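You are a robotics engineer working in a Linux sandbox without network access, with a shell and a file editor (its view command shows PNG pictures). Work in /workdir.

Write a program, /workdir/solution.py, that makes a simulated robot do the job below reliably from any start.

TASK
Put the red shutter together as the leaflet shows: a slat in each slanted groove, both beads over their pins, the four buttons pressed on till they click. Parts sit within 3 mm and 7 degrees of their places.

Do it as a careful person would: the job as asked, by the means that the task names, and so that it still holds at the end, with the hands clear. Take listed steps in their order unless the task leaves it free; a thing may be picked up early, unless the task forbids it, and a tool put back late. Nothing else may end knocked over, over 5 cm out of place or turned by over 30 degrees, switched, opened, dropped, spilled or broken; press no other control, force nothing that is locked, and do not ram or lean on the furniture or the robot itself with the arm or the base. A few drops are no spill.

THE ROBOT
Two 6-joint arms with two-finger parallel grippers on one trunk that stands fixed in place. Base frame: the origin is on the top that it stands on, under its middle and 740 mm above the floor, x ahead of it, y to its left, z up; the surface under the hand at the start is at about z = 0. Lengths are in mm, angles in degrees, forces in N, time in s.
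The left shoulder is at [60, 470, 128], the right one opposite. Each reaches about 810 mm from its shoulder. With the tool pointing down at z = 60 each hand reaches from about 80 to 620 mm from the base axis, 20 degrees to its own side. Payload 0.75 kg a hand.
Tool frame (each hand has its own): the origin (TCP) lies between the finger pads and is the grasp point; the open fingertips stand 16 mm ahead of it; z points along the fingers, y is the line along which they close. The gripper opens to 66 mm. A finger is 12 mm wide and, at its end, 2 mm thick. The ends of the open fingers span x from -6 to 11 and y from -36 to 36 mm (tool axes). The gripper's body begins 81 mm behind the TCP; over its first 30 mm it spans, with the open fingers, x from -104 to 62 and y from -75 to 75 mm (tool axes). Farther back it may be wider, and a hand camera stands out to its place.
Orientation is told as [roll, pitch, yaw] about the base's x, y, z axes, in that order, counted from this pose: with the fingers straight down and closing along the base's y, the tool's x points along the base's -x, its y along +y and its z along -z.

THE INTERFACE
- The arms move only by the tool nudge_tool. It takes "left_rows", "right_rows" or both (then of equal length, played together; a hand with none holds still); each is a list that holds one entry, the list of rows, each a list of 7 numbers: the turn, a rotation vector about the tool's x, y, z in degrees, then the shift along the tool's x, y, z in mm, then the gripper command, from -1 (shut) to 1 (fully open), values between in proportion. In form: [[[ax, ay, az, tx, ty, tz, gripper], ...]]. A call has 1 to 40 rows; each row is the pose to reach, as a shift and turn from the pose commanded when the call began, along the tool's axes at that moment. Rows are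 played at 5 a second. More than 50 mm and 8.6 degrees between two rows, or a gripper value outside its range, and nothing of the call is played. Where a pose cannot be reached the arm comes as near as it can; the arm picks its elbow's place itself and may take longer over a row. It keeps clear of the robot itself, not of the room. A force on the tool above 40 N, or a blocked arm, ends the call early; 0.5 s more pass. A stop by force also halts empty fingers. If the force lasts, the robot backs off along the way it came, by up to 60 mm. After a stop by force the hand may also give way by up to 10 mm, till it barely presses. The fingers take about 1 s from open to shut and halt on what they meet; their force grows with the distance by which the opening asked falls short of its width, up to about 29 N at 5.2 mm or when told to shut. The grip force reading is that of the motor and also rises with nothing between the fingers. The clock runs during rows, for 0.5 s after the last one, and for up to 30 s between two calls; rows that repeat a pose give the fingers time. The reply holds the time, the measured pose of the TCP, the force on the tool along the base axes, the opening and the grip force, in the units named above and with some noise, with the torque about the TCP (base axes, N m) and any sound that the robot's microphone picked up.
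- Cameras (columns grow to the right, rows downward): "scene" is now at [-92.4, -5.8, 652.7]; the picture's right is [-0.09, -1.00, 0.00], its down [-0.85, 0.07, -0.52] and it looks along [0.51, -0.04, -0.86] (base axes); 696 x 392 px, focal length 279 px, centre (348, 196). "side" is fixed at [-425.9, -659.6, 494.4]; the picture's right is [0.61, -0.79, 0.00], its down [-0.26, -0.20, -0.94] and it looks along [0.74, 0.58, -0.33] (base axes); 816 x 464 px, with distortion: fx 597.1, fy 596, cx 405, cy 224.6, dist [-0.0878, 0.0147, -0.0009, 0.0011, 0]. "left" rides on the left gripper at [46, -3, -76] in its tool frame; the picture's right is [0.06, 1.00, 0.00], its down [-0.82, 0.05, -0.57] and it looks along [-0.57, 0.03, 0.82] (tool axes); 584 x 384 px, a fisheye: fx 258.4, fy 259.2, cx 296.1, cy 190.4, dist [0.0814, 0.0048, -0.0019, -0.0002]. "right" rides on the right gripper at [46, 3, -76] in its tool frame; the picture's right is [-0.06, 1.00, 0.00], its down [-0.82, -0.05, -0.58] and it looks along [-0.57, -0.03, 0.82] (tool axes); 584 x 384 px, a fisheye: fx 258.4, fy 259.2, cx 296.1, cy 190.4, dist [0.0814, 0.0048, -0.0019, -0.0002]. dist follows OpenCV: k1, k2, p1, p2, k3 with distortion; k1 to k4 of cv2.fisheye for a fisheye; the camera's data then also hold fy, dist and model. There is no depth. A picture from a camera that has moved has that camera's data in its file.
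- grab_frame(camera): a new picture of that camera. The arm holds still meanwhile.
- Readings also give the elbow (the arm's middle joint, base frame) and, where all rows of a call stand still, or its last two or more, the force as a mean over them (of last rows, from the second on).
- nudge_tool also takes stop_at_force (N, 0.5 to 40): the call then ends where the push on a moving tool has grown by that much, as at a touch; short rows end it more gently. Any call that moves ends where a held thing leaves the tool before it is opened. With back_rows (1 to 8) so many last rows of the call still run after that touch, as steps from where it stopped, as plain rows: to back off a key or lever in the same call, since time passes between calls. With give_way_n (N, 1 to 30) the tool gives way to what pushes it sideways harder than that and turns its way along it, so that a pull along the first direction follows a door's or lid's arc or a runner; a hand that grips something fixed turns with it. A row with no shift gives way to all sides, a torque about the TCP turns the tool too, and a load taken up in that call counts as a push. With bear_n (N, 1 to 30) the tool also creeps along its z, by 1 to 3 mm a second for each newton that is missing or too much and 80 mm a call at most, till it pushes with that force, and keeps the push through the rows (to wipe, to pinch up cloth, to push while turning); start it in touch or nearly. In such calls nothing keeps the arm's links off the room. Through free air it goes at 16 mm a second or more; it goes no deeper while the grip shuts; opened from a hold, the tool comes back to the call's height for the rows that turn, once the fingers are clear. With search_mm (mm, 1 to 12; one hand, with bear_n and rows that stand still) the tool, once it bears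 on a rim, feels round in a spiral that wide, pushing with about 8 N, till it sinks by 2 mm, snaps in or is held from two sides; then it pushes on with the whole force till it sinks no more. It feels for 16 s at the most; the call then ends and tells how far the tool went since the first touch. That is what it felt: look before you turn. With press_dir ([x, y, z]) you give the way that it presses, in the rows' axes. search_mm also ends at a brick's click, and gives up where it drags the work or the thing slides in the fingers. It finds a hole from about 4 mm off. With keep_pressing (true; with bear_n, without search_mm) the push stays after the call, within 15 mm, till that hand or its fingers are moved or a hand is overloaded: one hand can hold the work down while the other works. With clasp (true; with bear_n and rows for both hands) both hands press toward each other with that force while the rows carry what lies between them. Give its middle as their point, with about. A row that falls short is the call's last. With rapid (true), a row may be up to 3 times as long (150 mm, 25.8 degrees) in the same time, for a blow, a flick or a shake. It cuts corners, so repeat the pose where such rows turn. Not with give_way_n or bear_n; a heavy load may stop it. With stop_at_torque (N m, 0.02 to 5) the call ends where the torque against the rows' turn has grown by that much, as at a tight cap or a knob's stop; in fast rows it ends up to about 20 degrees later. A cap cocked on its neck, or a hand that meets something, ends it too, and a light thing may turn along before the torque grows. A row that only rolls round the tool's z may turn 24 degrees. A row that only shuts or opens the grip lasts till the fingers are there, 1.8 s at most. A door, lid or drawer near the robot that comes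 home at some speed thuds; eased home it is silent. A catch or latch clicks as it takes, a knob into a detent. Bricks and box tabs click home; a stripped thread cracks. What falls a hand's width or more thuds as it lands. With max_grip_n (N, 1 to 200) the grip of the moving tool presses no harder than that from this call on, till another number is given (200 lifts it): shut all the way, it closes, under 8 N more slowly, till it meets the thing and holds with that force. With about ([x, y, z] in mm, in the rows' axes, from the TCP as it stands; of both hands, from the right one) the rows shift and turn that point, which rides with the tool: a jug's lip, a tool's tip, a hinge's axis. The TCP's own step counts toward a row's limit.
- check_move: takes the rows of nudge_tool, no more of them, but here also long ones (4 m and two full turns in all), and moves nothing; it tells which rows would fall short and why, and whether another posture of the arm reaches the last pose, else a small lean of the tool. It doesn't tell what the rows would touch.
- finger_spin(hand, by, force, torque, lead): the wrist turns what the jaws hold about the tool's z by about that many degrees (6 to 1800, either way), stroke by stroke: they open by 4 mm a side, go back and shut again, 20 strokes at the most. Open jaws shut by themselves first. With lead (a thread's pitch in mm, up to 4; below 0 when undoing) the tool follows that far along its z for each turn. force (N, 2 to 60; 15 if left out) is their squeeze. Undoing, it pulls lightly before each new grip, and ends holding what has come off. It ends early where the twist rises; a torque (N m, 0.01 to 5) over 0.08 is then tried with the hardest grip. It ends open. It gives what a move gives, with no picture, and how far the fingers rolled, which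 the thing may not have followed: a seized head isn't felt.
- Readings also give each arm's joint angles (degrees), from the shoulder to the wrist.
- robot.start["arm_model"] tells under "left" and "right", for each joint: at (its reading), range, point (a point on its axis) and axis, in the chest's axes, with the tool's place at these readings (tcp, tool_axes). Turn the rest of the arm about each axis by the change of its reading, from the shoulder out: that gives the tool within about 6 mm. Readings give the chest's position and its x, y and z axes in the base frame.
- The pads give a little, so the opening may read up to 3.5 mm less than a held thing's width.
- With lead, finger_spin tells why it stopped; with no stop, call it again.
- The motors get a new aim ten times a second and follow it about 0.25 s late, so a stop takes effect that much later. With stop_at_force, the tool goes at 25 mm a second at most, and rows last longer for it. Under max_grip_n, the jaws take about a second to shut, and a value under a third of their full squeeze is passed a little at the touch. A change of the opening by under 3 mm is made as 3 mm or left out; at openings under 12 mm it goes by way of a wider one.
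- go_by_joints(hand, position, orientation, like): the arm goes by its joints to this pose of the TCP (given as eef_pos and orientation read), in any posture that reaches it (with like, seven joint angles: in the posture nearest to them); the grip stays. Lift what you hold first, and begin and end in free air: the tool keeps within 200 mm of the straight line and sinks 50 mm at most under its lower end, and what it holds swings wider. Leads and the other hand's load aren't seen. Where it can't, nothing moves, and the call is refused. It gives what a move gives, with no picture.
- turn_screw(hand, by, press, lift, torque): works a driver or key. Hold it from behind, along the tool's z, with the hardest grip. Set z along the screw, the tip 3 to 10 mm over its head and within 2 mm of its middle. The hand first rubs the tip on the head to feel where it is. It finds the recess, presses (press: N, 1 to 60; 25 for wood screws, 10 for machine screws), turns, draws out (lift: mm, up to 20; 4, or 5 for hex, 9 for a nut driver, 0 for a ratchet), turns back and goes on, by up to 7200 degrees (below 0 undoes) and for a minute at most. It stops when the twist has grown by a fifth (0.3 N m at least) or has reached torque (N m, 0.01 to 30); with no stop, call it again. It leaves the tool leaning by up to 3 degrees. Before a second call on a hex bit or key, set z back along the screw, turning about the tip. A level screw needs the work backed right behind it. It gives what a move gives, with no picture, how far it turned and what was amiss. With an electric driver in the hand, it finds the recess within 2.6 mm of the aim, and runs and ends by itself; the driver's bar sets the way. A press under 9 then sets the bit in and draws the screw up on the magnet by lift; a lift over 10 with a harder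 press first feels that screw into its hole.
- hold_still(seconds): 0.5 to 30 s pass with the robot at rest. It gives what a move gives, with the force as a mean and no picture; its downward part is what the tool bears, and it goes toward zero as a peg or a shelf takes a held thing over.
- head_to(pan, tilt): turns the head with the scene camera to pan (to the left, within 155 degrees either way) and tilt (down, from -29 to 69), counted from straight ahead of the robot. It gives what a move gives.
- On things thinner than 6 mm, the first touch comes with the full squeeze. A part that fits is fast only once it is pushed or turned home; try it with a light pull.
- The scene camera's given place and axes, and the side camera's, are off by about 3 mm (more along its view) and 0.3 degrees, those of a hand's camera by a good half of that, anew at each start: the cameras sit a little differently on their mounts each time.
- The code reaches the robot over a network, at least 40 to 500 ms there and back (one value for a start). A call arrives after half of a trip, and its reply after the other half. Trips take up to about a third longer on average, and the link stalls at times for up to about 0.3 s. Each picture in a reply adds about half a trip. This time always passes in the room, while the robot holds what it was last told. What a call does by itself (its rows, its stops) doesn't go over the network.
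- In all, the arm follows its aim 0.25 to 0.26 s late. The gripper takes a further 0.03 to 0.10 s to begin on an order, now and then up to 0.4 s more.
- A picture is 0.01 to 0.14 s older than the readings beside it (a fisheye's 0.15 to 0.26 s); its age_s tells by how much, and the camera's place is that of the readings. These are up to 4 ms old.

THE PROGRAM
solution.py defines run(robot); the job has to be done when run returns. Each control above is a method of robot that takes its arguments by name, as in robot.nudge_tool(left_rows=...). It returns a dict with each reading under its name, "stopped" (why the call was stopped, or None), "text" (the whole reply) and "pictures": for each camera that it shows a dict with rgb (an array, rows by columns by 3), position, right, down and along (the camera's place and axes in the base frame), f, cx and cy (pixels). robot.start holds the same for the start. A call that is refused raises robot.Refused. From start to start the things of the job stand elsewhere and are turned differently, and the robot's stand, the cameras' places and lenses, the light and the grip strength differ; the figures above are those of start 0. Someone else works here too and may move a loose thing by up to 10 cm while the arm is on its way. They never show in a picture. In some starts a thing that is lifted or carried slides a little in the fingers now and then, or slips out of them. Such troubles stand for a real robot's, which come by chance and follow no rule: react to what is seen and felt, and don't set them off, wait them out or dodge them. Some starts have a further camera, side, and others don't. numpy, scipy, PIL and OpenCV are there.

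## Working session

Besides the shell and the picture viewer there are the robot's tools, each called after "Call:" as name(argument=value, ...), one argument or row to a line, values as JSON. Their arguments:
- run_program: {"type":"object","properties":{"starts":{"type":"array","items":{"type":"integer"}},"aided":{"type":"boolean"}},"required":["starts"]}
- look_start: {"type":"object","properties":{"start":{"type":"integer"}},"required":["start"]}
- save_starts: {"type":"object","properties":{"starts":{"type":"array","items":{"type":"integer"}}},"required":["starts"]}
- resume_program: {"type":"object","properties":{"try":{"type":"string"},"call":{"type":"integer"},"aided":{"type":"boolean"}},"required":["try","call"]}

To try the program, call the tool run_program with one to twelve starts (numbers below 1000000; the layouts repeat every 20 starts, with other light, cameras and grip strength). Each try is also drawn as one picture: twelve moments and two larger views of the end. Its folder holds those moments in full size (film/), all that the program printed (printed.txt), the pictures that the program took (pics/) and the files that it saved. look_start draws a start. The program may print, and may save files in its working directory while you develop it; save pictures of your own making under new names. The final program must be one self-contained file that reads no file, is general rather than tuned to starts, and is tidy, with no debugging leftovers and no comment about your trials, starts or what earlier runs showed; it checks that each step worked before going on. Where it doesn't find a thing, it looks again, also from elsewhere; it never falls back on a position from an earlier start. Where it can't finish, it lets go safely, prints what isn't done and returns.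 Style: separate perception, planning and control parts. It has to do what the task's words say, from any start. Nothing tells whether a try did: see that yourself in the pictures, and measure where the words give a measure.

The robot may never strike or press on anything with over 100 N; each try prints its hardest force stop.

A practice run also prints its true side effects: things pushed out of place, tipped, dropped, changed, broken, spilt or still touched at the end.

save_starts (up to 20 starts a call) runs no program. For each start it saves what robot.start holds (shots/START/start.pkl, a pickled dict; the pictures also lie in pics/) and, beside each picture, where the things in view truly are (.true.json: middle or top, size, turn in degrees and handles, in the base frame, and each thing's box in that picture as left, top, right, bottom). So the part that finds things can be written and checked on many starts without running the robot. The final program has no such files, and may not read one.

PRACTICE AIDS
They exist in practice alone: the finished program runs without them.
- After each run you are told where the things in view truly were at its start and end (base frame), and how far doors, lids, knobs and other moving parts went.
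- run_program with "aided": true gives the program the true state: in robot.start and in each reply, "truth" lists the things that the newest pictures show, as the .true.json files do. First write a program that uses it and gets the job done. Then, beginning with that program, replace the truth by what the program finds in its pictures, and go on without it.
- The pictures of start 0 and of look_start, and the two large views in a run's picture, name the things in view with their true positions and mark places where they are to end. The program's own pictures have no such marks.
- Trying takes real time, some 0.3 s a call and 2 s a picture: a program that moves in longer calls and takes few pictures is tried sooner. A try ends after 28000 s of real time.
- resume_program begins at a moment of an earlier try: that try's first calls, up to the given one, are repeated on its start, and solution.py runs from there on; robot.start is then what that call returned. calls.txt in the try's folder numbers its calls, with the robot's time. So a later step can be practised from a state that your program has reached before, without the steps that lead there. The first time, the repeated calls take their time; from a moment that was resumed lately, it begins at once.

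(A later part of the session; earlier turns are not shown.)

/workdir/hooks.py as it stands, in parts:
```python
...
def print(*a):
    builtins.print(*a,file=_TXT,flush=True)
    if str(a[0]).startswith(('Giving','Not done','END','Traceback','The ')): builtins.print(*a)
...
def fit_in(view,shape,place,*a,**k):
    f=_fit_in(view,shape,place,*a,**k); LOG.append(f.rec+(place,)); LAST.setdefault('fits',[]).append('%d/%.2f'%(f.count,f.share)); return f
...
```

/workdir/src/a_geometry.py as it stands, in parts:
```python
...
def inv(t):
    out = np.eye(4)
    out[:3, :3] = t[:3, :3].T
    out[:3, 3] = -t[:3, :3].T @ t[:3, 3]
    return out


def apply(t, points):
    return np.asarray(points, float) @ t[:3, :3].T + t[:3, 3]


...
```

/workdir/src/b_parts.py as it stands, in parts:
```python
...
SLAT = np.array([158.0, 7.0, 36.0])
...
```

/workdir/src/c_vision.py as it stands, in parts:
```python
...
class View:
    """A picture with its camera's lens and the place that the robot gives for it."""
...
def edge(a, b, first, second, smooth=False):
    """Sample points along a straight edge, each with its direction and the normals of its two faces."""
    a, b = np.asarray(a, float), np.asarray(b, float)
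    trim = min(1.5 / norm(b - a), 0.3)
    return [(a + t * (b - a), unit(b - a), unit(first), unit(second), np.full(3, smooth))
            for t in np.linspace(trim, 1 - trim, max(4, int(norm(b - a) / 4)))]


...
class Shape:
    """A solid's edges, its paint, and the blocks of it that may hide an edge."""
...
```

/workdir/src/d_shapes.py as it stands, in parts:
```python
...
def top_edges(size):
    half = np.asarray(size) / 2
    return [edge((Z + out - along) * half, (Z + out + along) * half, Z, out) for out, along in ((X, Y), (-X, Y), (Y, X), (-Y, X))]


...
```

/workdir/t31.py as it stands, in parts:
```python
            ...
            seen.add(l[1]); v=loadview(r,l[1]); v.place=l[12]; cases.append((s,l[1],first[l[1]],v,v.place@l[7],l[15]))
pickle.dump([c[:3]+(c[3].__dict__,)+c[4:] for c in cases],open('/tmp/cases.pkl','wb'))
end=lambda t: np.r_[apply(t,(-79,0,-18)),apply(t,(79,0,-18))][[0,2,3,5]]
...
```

```bash
cd /workdir && cat > t33.py <<'EOF'
from dev import *
cases=pickle.load(open('/tmp/cases.pkl','rb'))
end=lambda t: np.r_[apply(t,(-79,0,-18)),apply(t,(79,0,-18))][[0,2,3,5]]
half=SLAT/2
box=lambda smooth,w: Shape([edge((a+b-al)*[79,w/2,18],(a+b+al)*[79,w/2,18],a,b,smooth) for al,one,two in ((X,Y,Z),(Y,Z,X),(Z,X,Y)) for a in (one,-one) for b in (two,-two)],pale)
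for name,sh in (('top',Shape(top_edges([158,6.9,36]),pale)),('box',box(False,6.9)),('sil',box(True,6.9))):
  for lean in ('0','10'):
    D=[]
    for s,n,way,vd,tool,guess in cases:
        if way[1]!=lean: continue
        v=View.__new__(View); v.__dict__=vd
        f=fit_in(v,sh,guess,[1,1.5,1,.2,.4,.5],(14,10,7,5,3,2),(),tool,1)
        a,b=inv(tool)@guess,inv(tool)@f.place
        D.append([s,n,f.count,f.share,np.degrees(np.arcsin(b[2,0])-np.arcsin(a[2,0])),*(end(b)-end(a))])
    D=np.array(D); print(name,lean,len(D),'median',np.median(D,0)[2:],'mad',1.48*np.median(np.abs(D-np.median(D,0)),0)[2:],'share<.75',(D[:,3]<.75).sum())
    if lean=='10' or name=='box': print(D[(np.abs(D[:,5:]).max(1)>1.8)|(lean=='10')])
EOF
python3 t33.py
```

```text
top 0 99 median [60.    0.87 -0.02  0.22 -0.09  0.22 -0.17] mad [8.88 0.07 0.07 0.3  0.12 0.3  0.3 ] share<.75 23
top 10 7 median [55.    0.65 -0.07 -0.1  -0.05 -0.12 -0.2 ] mad [8.88 0.09 0.04 0.25 0.22 0.31 0.31] share<.75 5
[[10.   46.   58.    0.53 -0.05 -0.11 -0.05 -0.14 -0.2 ]
 [10.   53.   66.    0.8   0.01  0.14  0.18  0.15  0.21]
 [13.   66.   49.    0.64 -0.12 -0.27 -0.2  -0.33 -0.52]
 [14.   48.   54.    0.65 -0.07 -0.13  0.19 -0.17  0.01]
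 [16.   49.   55.    0.67 -0.04 -0.1   0.04 -0.12 -0.06]
 [16.   71.   44.    0.59 -0.09  0.19 -0.12  0.15 -0.35]
 [19.   50.   69.    0.81 -0.11  0.21 -0.23  0.16 -0.53]]
box 0 99 median [60.    0.87 -0.02  0.22 -0.09  0.22 -0.17] mad [8.88 0.07 0.07 0.3  0.12 0.3  0.3 ] share<.75 23
[]
box 10 7 median [70.    0.7  -0.08 -0.05 -0.14 -0.03 -0.41] mad [10.36  0.09  0.05  0.25  0.25  0.32  0.16] share<.75 4
[[10.   46.   63.    0.44 -0.17 -0.44 -0.18 -0.52 -0.64]
 [10.   53.   79.    0.76  0.04 -0.05  0.21 -0.03  0.32]
 [13.   66.   65.    0.64 -0.08  0.11 -0.31  0.08 -0.52]
 [14.   48.   70.    0.66 -0.09 -0.21  0.24 -0.25  0.01]
 [16.   49.   77.    0.81 -0.08  0.58 -0.14  0.54 -0.36]
 [16.   71.   59.    0.7  -0.11  0.3  -0.1   0.25 -0.41]
 [19.   50.   87.    0.76 -0.04 -0.05 -0.34 -0.07 -0.46]]
sil 0 99 median [64.    0.84 -0.01  0.06 -0.05  0.07 -0.11] mad [8.88 0.1  0.07 0.37 0.17 0.38 0.31] share<.75 27
sil 10 7 median [70.    0.8  -0.08 -0.06 -0.18 -0.05 -0.36] mad [10.36  0.08  0.03  0.26  0.19  0.27  0.29] share<.75 3
[[10.   46.   63.    0.5  -0.17 -0.44 -0.18 -0.52 -0.64]
 [10.   53.   79.    0.83  0.05 -0.07  0.18 -0.05  0.32]
 [13.   66.   65.    0.72 -0.08  0.11 -0.31  0.08 -0.52]
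 [14.   48.   70.    0.74 -0.09 -0.19  0.25 -0.23  0.01]
 [16.   49.   79.    0.8  -0.08  0.22  0.04  0.18 -0.17]
 [16.   71.   68.    0.8  -0.05  0.19 -0.22  0.16 -0.36]
 [19.   50.   88.    0.86 -0.06 -0.06 -0.29 -0.09 -0.44]]
```

```bash
cd /workdir && ls && wc -l src/*.py
```

```text
bak
base_dev.py
dev.py
ed.py
exp1.py
exp10.py
exp11.py
exp12.py
exp13.py
exp14.py
exp2.py
exp3.py
exp4.py
exp5.py
exp6.py
exp7.py
exp8.py
exp9.py
geo.py
hooks.py
kin1.py
meas1.py
meas2.py
mk.sh
mkres.py
off.py
pics
plot.py
replay.py
res.py
runs
sheet.py
shots
solution.py
src
start0
t1.py
t10.py
t11.py
t12.py
t13.py
t14.py
t15.py
t16.py
t17.py
t18.py
t19.py
t2.py
t20.py
t21.py
t22.py
t23.py
t24.py
t25.py
t26.py
t27.py
t28.py
t29.py
t3.py
t30.py
t31.py
t32.py
t33.py
t4.py
t5.py
t6.py
t7.py
t8.py
t9.py
truth.py
v
    9 src/00_head.py
  126 src/a_geometry.py
   34 src/b_parts.py
  187 src/c_vision.py
   39 src/d_shapes.py
   94 src/d_x_search.py
  190 src/d_y_bench.py
  148 src/e_kinematics.py
  137 src/f_planning.py
  154 src/f_z_plans.py
  165 src/g_arm.py
  348 src/h_job.py
 1631 total
```

```bash
cd /workdir && cat src/00_head.py src/a_geometry.py src/b_parts.py src/c_vision.py
```

```text
import copy
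import functools
import itertools

import cv2
import numpy as np
from scipy.spatial.transform import Rotation
from scipy.stats import qmc

# ============================== geometry ==============================

X, Y, Z = np.eye(3)
DOWN = np.diag([-1.0, 1.0, -1.0])       # tool axes with the fingers straight down


def pose(position=(0, 0, 0), turn=(0, 0, 0)):
    """4 x 4 transform from a shift and a rotation vector in degrees."""
    out = np.eye(4)
    out[:3, :3] = cv2.Rodrigues(np.radians(np.asarray(turn, float)))[0]
    out[:3, 3] = position
    return out


def turned(vector):
    return pose(turn=vector)


def from_axes(rotation, position):
    out = np.eye(4)
    u, _, v = np.linalg.svd(np.asarray(rotation, float))
    out[:3, :3], out[:3, 3] = u @ v, position
    return out


def tool_pose(position, angles=(0, 0, 0)):
    """Tool pose from a position and [roll, pitch, yaw] as the robot tells them."""
    return from_axes(Rotation.from_euler("xyz", angles, degrees=True).as_matrix() @ DOWN, position)


def inv(t):
    out = np.eye(4)
    out[:3, :3] = t[:3, :3].T
    out[:3, 3] = -t[:3, :3].T @ t[:3, 3]
    return out


def apply(t, points):
    return np.asarray(points, float) @ t[:3, :3].T + t[:3, 3]


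def turn_of(t):
    return Rotation.from_matrix(t[:3, :3]).as_rotvec(degrees=True)


def gap(a, b):
    """Shift and turn that lead from pose a to pose b, along the axes that both are given in."""
    return np.r_[b[:3, 3] - a[:3, 3], turn_of(b @ inv(a))]


def nudged(t, step):
    """Pose t after the shift and turn that gap() tells."""
    out = turned(step[3:]) @ t
    out[:3, 3] = t[:3, 3] + step[:3]
    return out


def steps_between(a, b, most_shift, most_turn):
    """Evenly spaced poses that lead from a to b, the last of them b."""
    way = gap(a, b)
    count = int(np.ceil(max(norm(way[:3]) / most_shift, norm(way[3:]) / most_turn, 1e-6)))
    return [nudged(a, way * i / count) for i in range(1, count + 1)]


def shifted(t, shift):
    return pose(shift) @ t


def lifted(place, by):
    return place @ pose((0, 0, by))


def unit(v):
    v = np.asarray(v, float)
    return v / np.maximum(np.linalg.norm(v, axis=-1, keepdims=True), 1e-9)


def norm(v):
    return float(np.linalg.norm(v))


def heading(t):
    return float(np.degrees(np.arctan2(t[1, 0], t[0, 0])))


def box_distance(local, half):
    over = np.abs(local) - half
    return np.linalg.norm(np.maximum(over, 0), axis=-1) + np.minimum(over.max(-1), 0)


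class Box:
    """A block: the pose of its middle and its size."""

    def __init__(self, place, size):
        self.place, self.half = place, np.asarray(size, float) / 2

    @staticmethod
    def between(low, high):
        low, high = np.minimum(low, high), np.maximum(low, high)
        return Box(pose((low + high) / 2), high - low)

    def moved(self, t):
        return Box(t @ self.place, 2 * self.half)

    def grown(self, by):
        return Box(self.place, 2 * (self.half + by))

    def distance(self, points):
        return box_distance(apply(inv(self.place), points), self.half)

    def surface(self, spacing):
        steps = [np.linspace(-1, 1, 1 + int(np.ceil(2 * h / spacing))) for h in self.half]
        grid = np.stack(np.meshgrid(*steps), -1).reshape(-1, 3)
        return apply(self.place, grid[np.abs(grid).max(1) == 1] * self.half)

    def hides(self, points, eye):
        """Whether the block lies between each point and the eye."""
        back = inv(self.place)
        start = apply(back, points)
        way = apply(back, eye) - start
        way = np.where(np.abs(way) < 1e-9, 1e-9, way)
        a, b = (-self.half - start) / way, (self.half - start) / way
        enter, leave = np.minimum(a, b).max(-1), np.maximum(a, b).min(-1)
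        return (enter < leave) & (leave > 0) & (enter < 1)



# ============================== the kit ==============================
# Frame axes: origin on the table under its middle, y along it and away from the heart, z up.
# A part's axes: origin in its middle, x along it, z up as it is to be taken.

FRAME_TOP, FRAME_FOOT = 51.0, 9.0
SLANT = 30.0
MOUTHS = -119.4 + 33.0 * np.arange(9)
SLAT = np.array([158.0, 7.0, 36.0])
BEAD = np.array([350.0, 27.0, 9.0])
BUTTON = np.array([18.0, 18.0, 16.0])
STILE, PIN_SPAN, PIN_TOP = 86.5, 130.0, 70.0
COMB_FLOOR, REST_TOP = 6.0, 12.0
GROOVE_DEPTH = 21.8                     # down the slant, from a groove's mouth to the middle of its slat

SIZES = {"slat": SLAT, "bead": BEAD, "button": BUTTON}
COUNTS = {"slat": 9, "bead": 2, "button": 4}

GROOVES = [pose((0, y, FRAME_TOP), (SLANT, 0, 0)) @ pose((0, 0, -GROOVE_DEPTH)) for y in MOUTHS]
BEAD_SEATS = [pose((s * STILE, 0, FRAME_TOP + BEAD[2] / 2), (0, 0, 90)) for s in (1, -1)]
BUTTON_SEATS = [pose((s * STILE, t * PIN_SPAN, FRAME_TOP + BEAD[2] + BUTTON[2] / 2)) for s in (1, -1) for t in (-1, 1)]

SEATS = {"slat": GROOVES, "bead": BEAD_SEATS, "button": BUTTON_SEATS}

FRAME_BLOCKS = [Box.between((70 * s, -200, FRAME_FOOT), (100 * s, 200, FRAME_TOP)) for s in (1, -1)] + [
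    Box.between((-70, -200, FRAME_FOOT), (70, -135.5, FRAME_TOP)),
    Box.between((-70, 180.4, FRAME_FOOT), (70, 200, FRAME_TOP))]
PINS = [Box(pose((*seat[:2, 3], (FRAME_TOP + PIN_TOP) / 2)), (6, 6, PIN_TOP - FRAME_TOP)) for seat in BUTTON_SEATS]
JIG = [block for s in (1, -1) for block in (Box.between((-113, 166 * s, 0), (113, 200 * s, 27)),
                                            Box.between((-32, 200 * s, 0), (32, 213 * s, 27)))]
STANDS = {"slat": [Box.between((-62, -22, -24), (62, 22, -4))],       # what a part waits on, in its own axes
          "bead": [Box.between((80 * s, -28, -16), (94 * s, 28, -4.5)) for s in (1, -1)], "button": []}
LEAFLET = Box(pose((193, 0, 135), (0, 29, 0)), (6, 414, 310))       # it stands somewhere along y

# ============================== perception ==============================

GAMMA = 1.5


class View:
    """A picture with its camera's lens and the place that the robot gives for it."""

    def __init__(self, picture):
        self.rgb = cv2.GaussianBlur(np.asarray(picture["rgb"], np.float32) ** GAMMA, (0, 0), 0.6) ** (1 / GAMMA)
        self.size = np.array(self.rgb.shape[1::-1])
        self.focal = np.array([picture["f"], picture.get("fy", picture["f"])], float)
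        self.centre = np.array([picture["cx"], picture["cy"]], float) - 0.5
        self.fisheye = picture.get("model") == "fisheye"
        self.k = np.r_[picture.get("dist", []), np.zeros(4)][:4]
        axes = np.array([picture["right"], picture["down"], picture["along"]], float).T
        self.place = from_axes(axes, picture["position"])
        self.fingers_in_front = True        # whether black means a finger that hides things

    def bend(self, t):
        t2, k = t * t, self.k
        return 1 + t2 * (k[0] + t2 * (k[1] + t2 * (k[2] + t2 * k[3])))

    def pixels(self, points):
        """Where points, given in the camera's axes, show."""
        if self.fisheye:
            off = np.hypot(points[..., 0], points[..., 1]) + 1e-9
            angle = np.minimum(np.arctan2(off, points[..., 2]), 1.6)
            scale = angle * self.bend(angle) / off
        else:
            scale = 1 / np.maximum(points[..., 2], 1e-3)
        return points[..., :2] * scale[..., None] * self.focal + self.centre

    def rays(self, pixels):
        flat = (np.asarray(pixels, float) - self.centre) / self.focal
        off = np.linalg.norm(flat, axis=-1, keepdims=True) + 1e-9
        angle = off if self.fisheye else np.arctan(off)
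        for _ in range(10 if self.fisheye else 0):
            angle = off / self.bend(angle)
        return np.concatenate([flat / off * np.sin(angle), np.cos(angle)], -1)

    def on_level(self, pixels, height, place):
        """The points at that height which show at these pixels, with the camera at place."""
        way = self.rays(pixels) @ place[:3, :3].T
        return place[:3, 3] + way * ((height - place[2, 3]) / np.minimum(way[..., 2:], -1e-3))

    def shows(self, pixels, margin=4):
        inside = ((pixels > margin) & (pixels < self.size - 1 - margin)).all(-1)
        if self.fisheye:
            inside &= np.linalg.norm(pixels - self.centre, axis=-1) < 0.5 * self.size[0] - margin
        return inside

    def colours(self, pixels):
        flat = pixels.reshape(-1, pixels.shape[-2], 2).astype(np.float32)
        out = cv2.remap(self.rgb, flat, None, cv2.INTER_LINEAR, borderMode=cv2.BORDER_REPLICATE)
        return out.reshape(pixels.shape[:-1] + (3,))


def ramp(value, low, high):
    return np.clip((value - low) / (high - low), 0, 1)


def red(c):
    return ramp((c[..., 0] - 2 * c[..., 1] + c[..., 2]) / (c[..., 0] + 40), 0.08, 0.2) * ramp(c[..., 0], 35, 55) \
        * ramp(c[..., 0] - c[..., 2], 15, 35)


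def green(c):
    return ramp((2 * c[..., 1] - c[..., 0] - c[..., 2]) / (c[..., 1] + 30), 0.07, 0.14) \
        * ramp(c[..., 1] - c[..., 0], 0, 8)


def pale(c):
    top = c.max(-1)
    return (1 - ramp((top - c.min(-1)) / (top + 10), 0.3, 0.42)) * ramp(top, 70, 100) * (1 - green(c))


def black(c):
    tint = np.maximum(1.6 * (c[..., 0] - c[..., 1]), 4 * (c[..., 1] - np.maximum(c[..., 0], c[..., 2])))
    return 1 - ramp(np.maximum(c.max(-1), tint + 15), 55, 75)


def edge(a, b, first, second, smooth=False):
    """Sample points along a straight edge, each with its direction and the normals of its two faces."""
    a, b = np.asarray(a, float), np.asarray(b, float)
    trim = min(1.5 / norm(b - a), 0.3)
    return [(a + t * (b - a), unit(b - a), unit(first), unit(second), np.full(3, smooth))
            for t in np.linspace(trim, 1 - trim, max(4, int(norm(b - a) / 4)))]


def rim(middle, radius, count, first, second, smooth=False):
    """Sample points round a level circle between two faces, whose normals rise by these angles from outward."""
    outs = [np.array([np.cos(a), np.sin(a), 0]) for a in np.arange(count) * 2 * np.pi / count]
    normal = lambda out, rise: out * np.cos(np.radians(rise)) + Z * np.sin(np.radians(rise))
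    return [(middle + radius * out, np.cross(Z, out), normal(out, first), normal(out, second), np.full(3, smooth)) for out in outs]


class Shape:
    """A solid's edges, its paint, and the blocks of it that may hide an edge."""

    def __init__(self, edges, paint, solids=()):
        self.points, self.along, self.first, self.second, smooth = np.concatenate(edges).transpose(1, 0, 2)
        self.edge = np.repeat(np.arange(len(edges)), [len(samples) for samples in edges])
        self.smooth, self.paint, self.solids = smooth[:, 0] > 0, paint, list(solids)

    def visible(self, view, seen, blockers):
        """Edge points in view, for the pose `seen` in the camera's axes: index, pixel, outward normal, crease."""
        eye = inv(seen)[:3, 3]
        sight = unit(eye - self.points)
        one, two = (sight * self.first).sum(1), (sight * self.second).sum(1)
        pixels = view.pixels(apply(seen, self.points))
        keep = np.where(self.smooth, one * two < 0, np.maximum(one, two) > 0.1) & view.shows(pixels)
        lifted = self.points + 0.3 * (self.first + self.second)
        for box in self.solids + [b.moved(inv(seen)) for b in blockers]:
            keep[keep] = ~box.hides(lifted[keep], eye)
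        index = np.flatnonzero(keep)
        own = np.where(((one > 0.1) | (one > two))[index, None], self.first[index], self.second[index])
        other = self.first[index] + self.second[index] - own
        inward = own * (own * other).sum(1, keepdims=True) - other
        tangent = unit(view.pixels(apply(seen, self.points[index] + 0.2 * self.along[index])) - pixels[index])
        normal = tangent[:, ::-1] * [1, -1]
        side = view.pixels(apply(seen, self.points[index] + 0.2 * inward)) - pixels[index]
        normal *= -np.sign((side * normal).sum(1, keepdims=True))
        return index, pixels[index], normal, np.minimum(one, two)[index] > 0


def find_edges(view, pixels, normals, crease, paint, reach):
    """Searches along each normal for where the paint ends: offset in pixels, found, hidden by a finger."""
    steps = np.arange(-reach - 2.5, reach + 2.6, 0.5)
    strip = view.colours(pixels[:, None] + normals[:, None] * steps[:, None])
    inner = (strip[:, 0:-10] + strip[:, 1:-9] + strip[:, 2:-8]) / 3
    outer = (strip[:, 8:-2] + strip[:, 9:-1] + strip[:, 10:]) / 3
    change = inner - outer
    light = strip ** GAMMA
    slope = ((light[:, 4:-6] - light[:, 6:-4]) * unit(change)).sum(-1)
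    offsets = steps[5:-5]
    score = np.minimum(np.linalg.norm(change, axis=-1), 90) * paint(inner) * (1 - black(outer) * view.fingers_in_front)
    score *= np.where(crease[:, None], change.sum(-1) > 0, 1)
    if reach > 6:
        score *= np.where(crease[:, None], 1, 1 - 0.6 * paint(outer))
    score *= 1 - 0.5 * (offsets / reach) ** 2
    peak = (slope[:, 1:-1] >= slope[:, :-2]) & (slope[:, 1:-1] > slope[:, 2:])
    best = (score[:, 1:-1] * peak).argmax(1) + 1
    row = np.arange(len(best))
    before, at, after = slope[row, best - 1], slope[row, best], slope[row, best + 1]
    fine = 0.25 * (before - after) / np.minimum(before - 2 * at + after, -1e-6)
    found = (score[row, best] > 16) & peak[row, best - 1]
    middle = len(offsets) // 2
    hidden = np.maximum(black(inner[:, middle]), black(outer[:, middle])) * view.fingers_in_front > 0.5
    return offsets[best] + np.clip(fine, -0.3, 0.3), found, hidden


class Fit:
    """A pose in the camera's axes, with how well the picture bears it out."""

    def __init__(self, seen, count, share, covariance):
        self.seen, self.count, self.share, self.covariance = seen, count, share, covariance


def fit_shape(view, shape, seen, spread, reaches=(8, 5, 3, 2), pivot=None, blockers=()):
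    """Moves the shape from the pose `seen` till its edges lie on the picture's.

    spread holds the uncertainty of that pose: three shifts and three turns in the axes `pivot`."""
    pivot = np.eye(4) if pivot is None else pivot
    local, state, weight = inv(pivot) @ seen, np.zeros(6), 1 / np.asarray(spread, float) ** 2
    placed = lambda s: pivot @ pose(s[:3], s[3:]) @ local
    for reach in reaches:
        index, pixels, normals, crease = shape.visible(view, placed(state), blockers)
        if len(index) < 6:
            return Fit(seen, 0, 0.0, np.diag(1 / weight))
        offsets, found, hidden = find_edges(view, pixels, normals, crease, shape.paint, reach)
        points, normals = shape.points[index[found]], normals[found]
        marks = pixels[found] + normals * offsets[found, None]
        misfit = lambda s: ((view.pixels(apply(placed(s), points)) - marks) * normals).sum(1)
        for scale in (reach / 2, reach / 4, reach / 5):
            errors = misfit(state)
            slopes = np.stack([(misfit(state + 0.01 * d) - errors) / 0.01 for d in np.eye(6)], 1)
            trust = 1 / (1 + (errors / scale) ** 2) ** 2 / (0.5 * reach) ** 2
            information = slopes.T @ (slopes * trust[:, None]) + np.diag(weight)
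            state = state - np.linalg.solve(information, slopes.T @ (errors * trust) + weight * state)
    matched = index[found][np.abs(misfit(state)) < 0.8]
    hits, tests = (np.bincount(shape.edge[i], minlength=shape.edge[-1] + 1) for i in (matched, index[found | ~hidden]))
    votes = np.minimum(tests, 6)
    share = (votes * hits / np.maximum(tests, 1)).sum() / max(votes.sum(), 1)
    return Fit(placed(state), len(matched), share, np.linalg.inv(information))
```

```bash
cd /workdir && cat src/d_shapes.py src/d_x_search.py src/d_y_bench.py
```

```text
def frame_shape():
    top, foot, edges = FRAME_TOP, FRAME_FOOT, []
    outer, inner, deep, first, last = 99.65, 70.27, 80.18, -135.5, 180.4
    for s in (1, -1):
        edges += [((outer * s, -200, top), (outer * s, 200, top), Z, s * X),
                  ((outer * s, -165, foot), (outer * s, 165, foot), -Z, s * X),
                  ((-outer, 199.7 * s, top), (outer, 199.7 * s, top), Z, s * Y),
                  ((inner * s, first, foot), (inner * s, 160, foot), -Z, -s * X)]
        corners = np.r_[first, np.c_[MOUTHS - 6.5, MOUTHS + 6.5].ravel(), last]
        edges += [((inner * s, a, top), (inner * s, b, top), Z, -s * X) for a, b in corners.reshape(-1, 2)]
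        for y in MOUTHS:
            edges += [((inner * s, y - 6.5, top), (deep * s, y - 6.5, top), Z, Y + Z),
                      ((inner * s, y + 6.5, top), (deep * s, y + 6.5, top), Z, -Y),
                      ((deep * s, y - 6.5, top), (deep * s, y + 6.5, top), Z, -s * X)]
    edges += [((-inner, first, top), (inner, first, top), Z, Y), ((-inner, last, top), (inner, last, top), Z, -Y),
              ((-inner, first, foot), (inner, first, foot), -Z, Y)]
    return Shape([edge(*e) for e in edges], red, FRAME_BLOCKS)


def top_edges(size):
    half = np.asarray(size) / 2
    return [edge((Z + out - along) * half, (Z + out + along) * half, Z, out) for out, along in ((X, Y), (-X, Y), (Y, X), (-Y, X))]


def outline(size):
    """A block's twelve edges, of which only those count that bound it in a picture."""
    half = np.asarray(size) / 2
    return [edge((a + b - along) * half, (a + b + along) * half, a, b, True)
            for along, one, two in ((X, Y, Z), (Y, Z, X), (Z, X, Y)) for a in (one, -one) for b in (two, -two)]


FRAME_SHAPE = frame_shape()
SLAT_SHAPE = Shape(top_edges(SLAT), pale)
OUTLINE_SHAPE = Shape(outline(SLAT), pale)
BEAD_SHAPE = Shape(top_edges(BEAD - [0.5, 0.5, 0]) + [rim(X * s * PIN_SPAN + Z * 4.5, 3.6, 32, 90, 180) for s in (1, -1)], red)
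CAP_SHAPE = Shape([rim(Z * 6.3, 8.0, 36, 80, 9)], pale)
BUTTON_SHAPE = Shape([rim(Z * 6.3, 8.0, 48, 80, 12, True) + rim(Z * 2.5, 8.8, 48, 12, 0, True), rim(-Z * 8, 8.5, 48, 0, -90, True)], pale)
SHAPES = {"slat": [SLAT_SHAPE], "bead": [BEAD_SHAPE], "button": [BUTTON_SHAPE, CAP_SHAPE]}

class Plan:
    """A picture redrawn as seen from straight above, for one height: a square of the table."""

    def __init__(self, view, middle, side, height, step, ignored=()):
        self.middle, self.step, self.height = np.asarray(middle, float)[:2], step, height
        self.count = int(side / step) // 2 * 2 + 1
        spread = (np.arange(self.count) - self.count // 2) * step
        x, y = np.meshgrid(self.middle[0] + spread, self.middle[1] + spread)
        self.points = np.stack([x, y, np.full_like(x, height)], -1)
        local = apply(inv(view.place), self.points)
        pixels = view.pixels(local)
        self.rgb = view.colours(pixels)
        self.known = (view.shows(pixels, 1) & (local[..., 2] > 0)) * (1 - black(self.rgb))
        floor = view.place[:3, 3] + (self.points - view.place[:3, 3]) * view.place[2, 3] / (view.place[2, 3] - height)
        for block in ignored:
            self.known[block.hides(floor, view.place[:3, 3])] = 0

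    def turned(self, image, yaw):
        turn = cv2.getRotationMatrix2D((self.count // 2,) * 2, float(yaw), 1)
        return cv2.warpAffine(np.float32(image), turn, (self.count, self.count))

    def place(self, row, column, yaw):
        offset = (np.array([column, row]) - self.count // 2) * self.step
        return pose((*self.middle, self.height), (0, 0, yaw)) @ pose((*offset, 0))

    def mean(self, image, length, width, ahead=0.0, aside=0.0):
        """At each place, the mean over a strip that lies ahead of it and aside."""
        size = tuple(int(max(1, round(s / self.step)) // 2 * 2 + 1) for s in (length, width))
        shift = (-int(round(aside / self.step)), -int(round(ahead / self.step)))
        return np.roll(cv2.blur(image, size, borderType=cv2.BORDER_CONSTANT), shift, (0, 1))

    def bars(self, value, length, width, margin, least, yaws=range(-90, 90, 3)):
        """Bars of this size within which the value is higher than all round: their poses, best first."""
        found = []
        for yaw in yaws:
            known, image = self.turned(self.known, yaw), self.turned(value * self.known, yaw)
            strip = lambda *s: (self.mean(image, *s) + 1e-4) / (self.mean(known, *s) + 1e-2)
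            thirds = [strip(length / 3, 0.6 * width, a * length / 3) for a in (-1, 0, 1)]
            inside = (np.minimum.reduce(thirds) + sum(thirds) / 3) / 2
            sides = np.maximum(*[strip(length, 4, 0, s * (width / 2 + margin)) for s in (1, -1)])
            ends = sum(strip(12, 0.6 * width, s * (length / 2 + 8)) for s in (1, -1)) / 2
            score = inside - 0.75 * sides - 0.25 * ends
            peaks = (score > least) & (score >= cv2.dilate(score, np.ones((7, 15))))
            found += [(score[r, c], self.place(r, c, yaw)) for r, c in np.argwhere(peaks)]
        kept = []
        for score, place in sorted(found, key=lambda item: -item[0]):
            apart = [np.abs(apply(inv(other), place[:3, 3])) for _, other in kept]
            if all(a[0] > 0.8 * length or a[1] > width / 2 + 12 for a in apart):
                kept.append((score, place))
        return kept

    def dots(self, value, least):
        """Round spots of a button's size within which the value is higher than all round, best first."""
        reach = int(22 / self.step)
        radius = np.hypot(*np.mgrid[-reach:reach + 1, -reach:reach + 1]) * self.step
        over = lambda image, mask: cv2.filter2D(np.float32(image), -1, np.float32(mask / mask.sum()))
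        ring = (radius > 16) & (radius < 21)
        score = over(value * self.known, radius < 9) - over(value * self.known, ring) / (over(self.known, ring) + 1e-3)
        plain = over(np.maximum(green(self.rgb), red(self.rgb)) * self.known, ring) > 0.55 * over(self.known, ring) + 0.1
        peaks = (score > least) & (score >= cv2.dilate(score, np.uint8(radius < 15))) & plain
        return sorted(((score[r, c], self.place(r, c, 0)) for r, c in np.argwhere(peaks)), key=lambda item: -item[0])


def whiteness(rgb):
    return np.log(np.clip(rgb.min(-1), 60, None) / 60) * (1 - red(rgb))


def spot_frame(view):
    """The frame's rough pose: the best place for a red ring with a broad end."""
    plan, best = Plan(view, (330, 0), 1000, FRAME_TOP, 4), (0, None)
    for yaw in range(-21, 22, 3):
        paint = plan.turned(red(plan.rgb), yaw)
        ring = [plan.mean(paint, 24, 390, s * 85, 0) for s in (1, -1)]
        ring += [plan.mean(paint, 140, 56, 0, -168), plan.mean(paint, 140, 14, 0, 190)]
        around = [plan.mean(paint, 12, 390, 110, 0), plan.mean(paint, 70, 280, -30, 22)]
        around += [plan.mean(paint, 190, 16, 0, s * 212) for s in (1, -1)]
        score = (sum(ring) - sum(around)) / 4
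        row, column = np.unravel_index(score.argmax(), score.shape)
        if score[row, column] > best[0]:
            best = (score[row, column], shifted(plan.place(row, column, yaw), -Z * FRAME_TOP))
    return best


def spot_leaflet(view, frame):
    """The leaflet, which stands behind the frame: a block round the best place for a pale sheet."""
    shifts, half = np.arange(-500, 501, 5.0), int(LEAFLET.half[1] / 5)
    y, z = np.meshgrid(shifts, np.linspace(-70, 145, 30))
    pixels = view.pixels(apply(inv(view.place) @ frame @ LEAFLET.place, np.stack([0 * y, y, z], -1)))
    shown = view.shows(pixels)
    profile = (pale(view.colours(pixels)) * shown).sum(0) / (shown.sum(0) + 1)
    window = np.r_[-np.ones(8), np.ones(8), np.full(2 * half - 15, 0.3), np.ones(8), -np.ones(8)]
    shift = shifts[np.convolve(profile, window, "same").argmax()]
    return Box(frame @ shifted(LEAFLET.place, Y * shift), 2 * LEAFLET.half + Y * 20)

CONVINCING, LIKELY = 0.8, 0.7        # shares of a shape's edges that a picture bears out


def fit_in(view, shape, place, spread, reaches, blockers=(), pivot=None, tries=1):
    """Fits a shape from a guess in the base frame, and from other starts round it till one is convincing.

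    The spread counts along the axes of the pivot, or else of the guess."""
    back = inv(view.place)
    pivot, blockers = back @ (place if pivot is None else pivot), [block.moved(back) for block in blockers]
    best = fit_shape(view, shape, back @ place, spread, reaches, pivot, blockers)
    for i, start in enumerate(qmc.Halton(6, scramble=False).random(tries)[1:]):
        if best.share >= CONVINCING:
            break
        step = (2 * start - 1) * np.asarray(spread) * (1.5 + 2.5 * i / tries)
        fit = fit_shape(view, shape, pivot @ pose(step[:3], step[3:]) @ inv(pivot) @ back @ place, spread, reaches, pivot, blockers)
        if fit.share * min(fit.count, 30) > best.share * min(best.count, 30):
            best = fit
    best.place = view.place @ best.seen
    return best


def best_along(view, shape, fit, step, spread, blockers=(), pivot=None):
    """For a shape that looks much the same a step or two along: the fit that matches most."""
    fits = [fit_in(view, shape, fit.place @ pose(step * count), spread, (6, 4, 3, 2), blockers, pivot) for count in (0, -1, 1, -2, 2)]
    return max(fits, key=lambda fit: fit.count)


def fit_part(view, shapes, place, spread, blockers=(), pivot=None, tries=30):
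    """The best fit of one of a part's shapes, or None if the picture bears none out."""
    fits = [fit_in(view, shape, place, spread, (14, 10, 7, 5, 3, 2), blockers, pivot, tries) for shape in shapes]
    return max((fit for fit in fits if fit.share > LIKELY and fit.count >= 15), key=lambda fit: fit.share, default=None)


class Part:
    """A part: its kind, where it was last seen, the seat that it is meant for, and whether it is in."""

    def __init__(self, kind, place):
        self.kind, self.place, self.seat, self.seated = kind, place, None, False

    def block(self):
        return Box(self.place, SIZES[self.kind])


class Bench:
    """What is known of the things on the table, and how pictures keep that up to date."""

    def __init__(self, view, arms):
        self.arms, self.parts, self.stands = arms, [], []
        self.feet, self.post = robot_feet([arm.chain for arm in arms]), rod(Z * 90, view.place[:3, 3], 50)
        self.frame = self.leaflet = self.calibration = None

    def find_frame(self, view):
        score, rough = spot_frame(view)
        if score < 0.5:
            return False
        fit = fit_in(view, FRAME_SHAPE, rough, [6, 6, 3, 0.4, 0.4, 2], (5, 3, 2))
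        if fit.share < 0.5:
            return False
        self.frame = pose((*fit.place[:2, 3], 0), (0, 0, heading(fit.place)))
        self.leaflet = spot_leaflet(view, self.frame)
        self.calibration = Calibration(self.arms, self.frame)
        return True

    def resting(self, without=()):
        return [p for p in self.parts if p not in without and all(p is not arm.part for arm in self.arms)]

    def loose(self, kind):
        return [p for p in self.resting() if p.kind == kind and not p.seated]

    def free_seats(self, kind):
        return [seat for seat in SEATS[kind] if not any(p.seated and p.seat is seat for p in self.parts)]

    def forget(self, part, near):
        """Gives up what is known of a part, and of loose ones like it that may have been moved with it."""
        close = lambda place: norm(place[:2, 3] - near[:2]) < 150
        self.parts = [p for p in self.parts if p is not part and not (p in self.loose(part.kind) and close(p.place))]
        self.stands = [(kind, block) for kind, block in self.stands if kind != part.kind or not close(block.place)]

    def lacking(self, kind):
        return COUNTS[kind] - sum(part.kind == kind for part in self.parts)

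    def frame_blocks(self, grown=0.0):
        return [block.moved(self.frame).grown(grown) for block in FRAME_BLOCKS]

    def obstacles(self, without=()):
        fixed = self.feet + [self.post, self.leaflet] + [block.moved(self.frame) for block in PINS + JIG + FRAME_BLOCKS]
        return fixed + [block for _, block in self.stands] + [p.block() for p in self.resting(without)]

    def blockers(self, arm, view, without=None):
        """What may hide an edge from this hand's camera."""
        out = [p.block().grown(0.8) for p in self.resting([without])]
        if arm.part and arm.part is not without:
            out.append(Box(view.tool @ arm.held, SIZES[arm.part.kind]).grown(2))
        return out

    def see_frame(self, arm, view):
        """The frame's pose as this picture has it, or else as it is known; the calibration learns from it."""
        if not self.free_seats("bead"):
            return self.frame
        blockers = self.blockers(arm, view)
        if self.calibration.count(arm) < 4:
            fit = fit_in(view, FRAME_SHAPE, self.frame, [5, 5, 5, 3, 3, 3], (30, 22, 15, 10, 6, 4, 3, 2), blockers, view.place, 20)
            fit = best_along(view, FRAME_SHAPE, fit, Y * (MOUTHS[1] - MOUTHS[0]), [5, 5, 5, 3, 3, 3], blockers, view.place)
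        else:
            fit = fit_in(view, FRAME_SHAPE, self.frame, [1.5, 1.5, 1.5, 0.4, 0.4, 0.4], (8, 5, 3, 2), blockers, view.place, 12)
        if fit.share < LIKELY or fit.count < 60:
            return self.frame
        self.calibration.learn_frame(arm, view.joints, fit)
        arm.locate(view)
        self.frame = self.calibration.frame()
        return view.place @ fit.seen

    def see_loose(self, arm, view, part):
        """Finds a part near where it was last seen."""
        spread = [6, 6, 0.1, 0.1, 0.1, 0.1] if part.kind == "button" else [5, 5, 0.4, 0.5, 0.2, 2]
        fit = fit_part(view, SHAPES[part.kind], part.place, spread, self.blockers(arm, view, part) + self.frame_blocks())
        if fit:
            part.place = fit.place
        return bool(fit)

    def see_held(self, arm, view):
        """Finds how the part sits in the fingers."""
        kind, place = arm.part.kind, view.tool @ arm.held
        spread = [2, 1, 0.2, 0.1, 0.5, 0.1] if kind == "button" else [3, 1.5, 3, 0.2, 2.5, 0.5]
        fit = fit_part(view, SHAPES[kind][:1], place, spread, pivot=view.tool, tries=40)
        if fit and kind == "bead":
            fit = best_along(view, BEAD_SHAPE, fit, X * 3, spread, pivot=view.tool)
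        if fit:
            if kind == "slat":
                self.calibration.learn_grip(arm, fit.seen)
            arm.held = arm.chain.mount @ fit.seen
        return bool(fit)

    def see_standing(self, arm, view, height):
        """The same for a button whose middle is known to be at this height."""
        place = view.tool @ arm.held
        eye, way = view.place[:3, 3], place[:3, 3] - view.place[:3, 3]
        place[:3, 3] = eye + way * (height - eye[2]) / way[2]
        fit = fit_part(view, [BUTTON_SHAPE], place, [2, 2, 0.05, 0.1, 0.1, 0.1])
        if fit:
            arm.held = arm.chain.mount @ fit.seen
        return bool(fit)

    @staticmethod
    def see_offered(view, place):
        """The pose of a slat that the other hand holds out at about this place."""
        view.fingers_in_front = False
        fit = fit_part(view, SHAPES["slat"], place, [2, 2, 2, 0.5, 0.5, 0.5])
        return fit.place if fit else place

    def see_seated(self, arm, view, part):
        """The part's pose in the axes of the seat that it should be in, or None."""
        target = self.see_frame(arm, view) @ part.seat
        fit = fit_part(view, SHAPES[part.kind], target, [1, 1, 4, 1, 1, 0.3], self.blockers(arm, view, part) + self.frame_blocks(-1)[2:])
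        return fit and inv(target) @ fit.place

    def spot(self, view, kind, middle, side, step):
        """Rough poses, best first, of what looks like a loose part in a square of the table."""
        ignored = [self.leaflet, Box.between((-104, -204, 0), (104, 204, PIN_TOP)).moved(self.frame)] + self.feet
        if kind == "slat":
            plan = Plan(view, middle, side, COMB_FLOOR + SLAT[2], step, ignored)
            found = plan.bars(whiteness(plan.rgb), SLAT[0], SLAT[1], 5, 0.22)
        elif kind == "bead":
            plan = Plan(view, middle, side, REST_TOP + BEAD[2], step, ignored)
            found = plan.bars(red(plan.rgb), BEAD[0], BEAD[1], 11, 0.6)
        else:
            plan = Plan(view, middle, side, 10, step, ignored + [p.block().grown(5) for p in self.loose("slat")])
            found = [(score, shifted(place, Z * (BUTTON[2] - 10))) for score, place in plan.dots(whiteness(plan.rgb), 0.3)]
        return [Part(kind, lifted(place, -SIZES[kind][2] / 2)) for _, place in found]

    def is_new(self, part):
        return all(p.block().distance(part.place[:3, 3]) > 8 for p in self.resting())

    def hints(self, view, kind):
        """What the scene camera takes for loose parts that are not known yet."""
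        fit = fit_in(view, FRAME_SHAPE, self.frame, [4, 4, 4, 0.4, 0.4, 0.4], (5, 3, 2),
                     [p.block() for p in self.resting() if p.seated], view.place)
        if fit.share > 0.5:
            view.place = self.frame @ inv(fit.seen)
        found = self.spot(view, kind, (250, 0), 1200, 3 if kind == "bead" else 2)
        return [part for part in found if -150 < part.place[0, 3] < 700 and abs(part.place[1, 3]) < 590]

    def find(self, arm, view, kind, near):
        """Adds the parts of this kind that a hand's picture shows near a place."""
        for part in self.spot(view, kind, near, 640 if kind == "bead" else 460, 1.5)[:10]:
            if self.lacking(kind) and self.is_new(part) and self.see_loose(arm, view, part) and self.is_new(part):
                self.parts.append(part)
                self.stands += [(kind, block.moved(part.place)) for block in STANDS[kind]]
```

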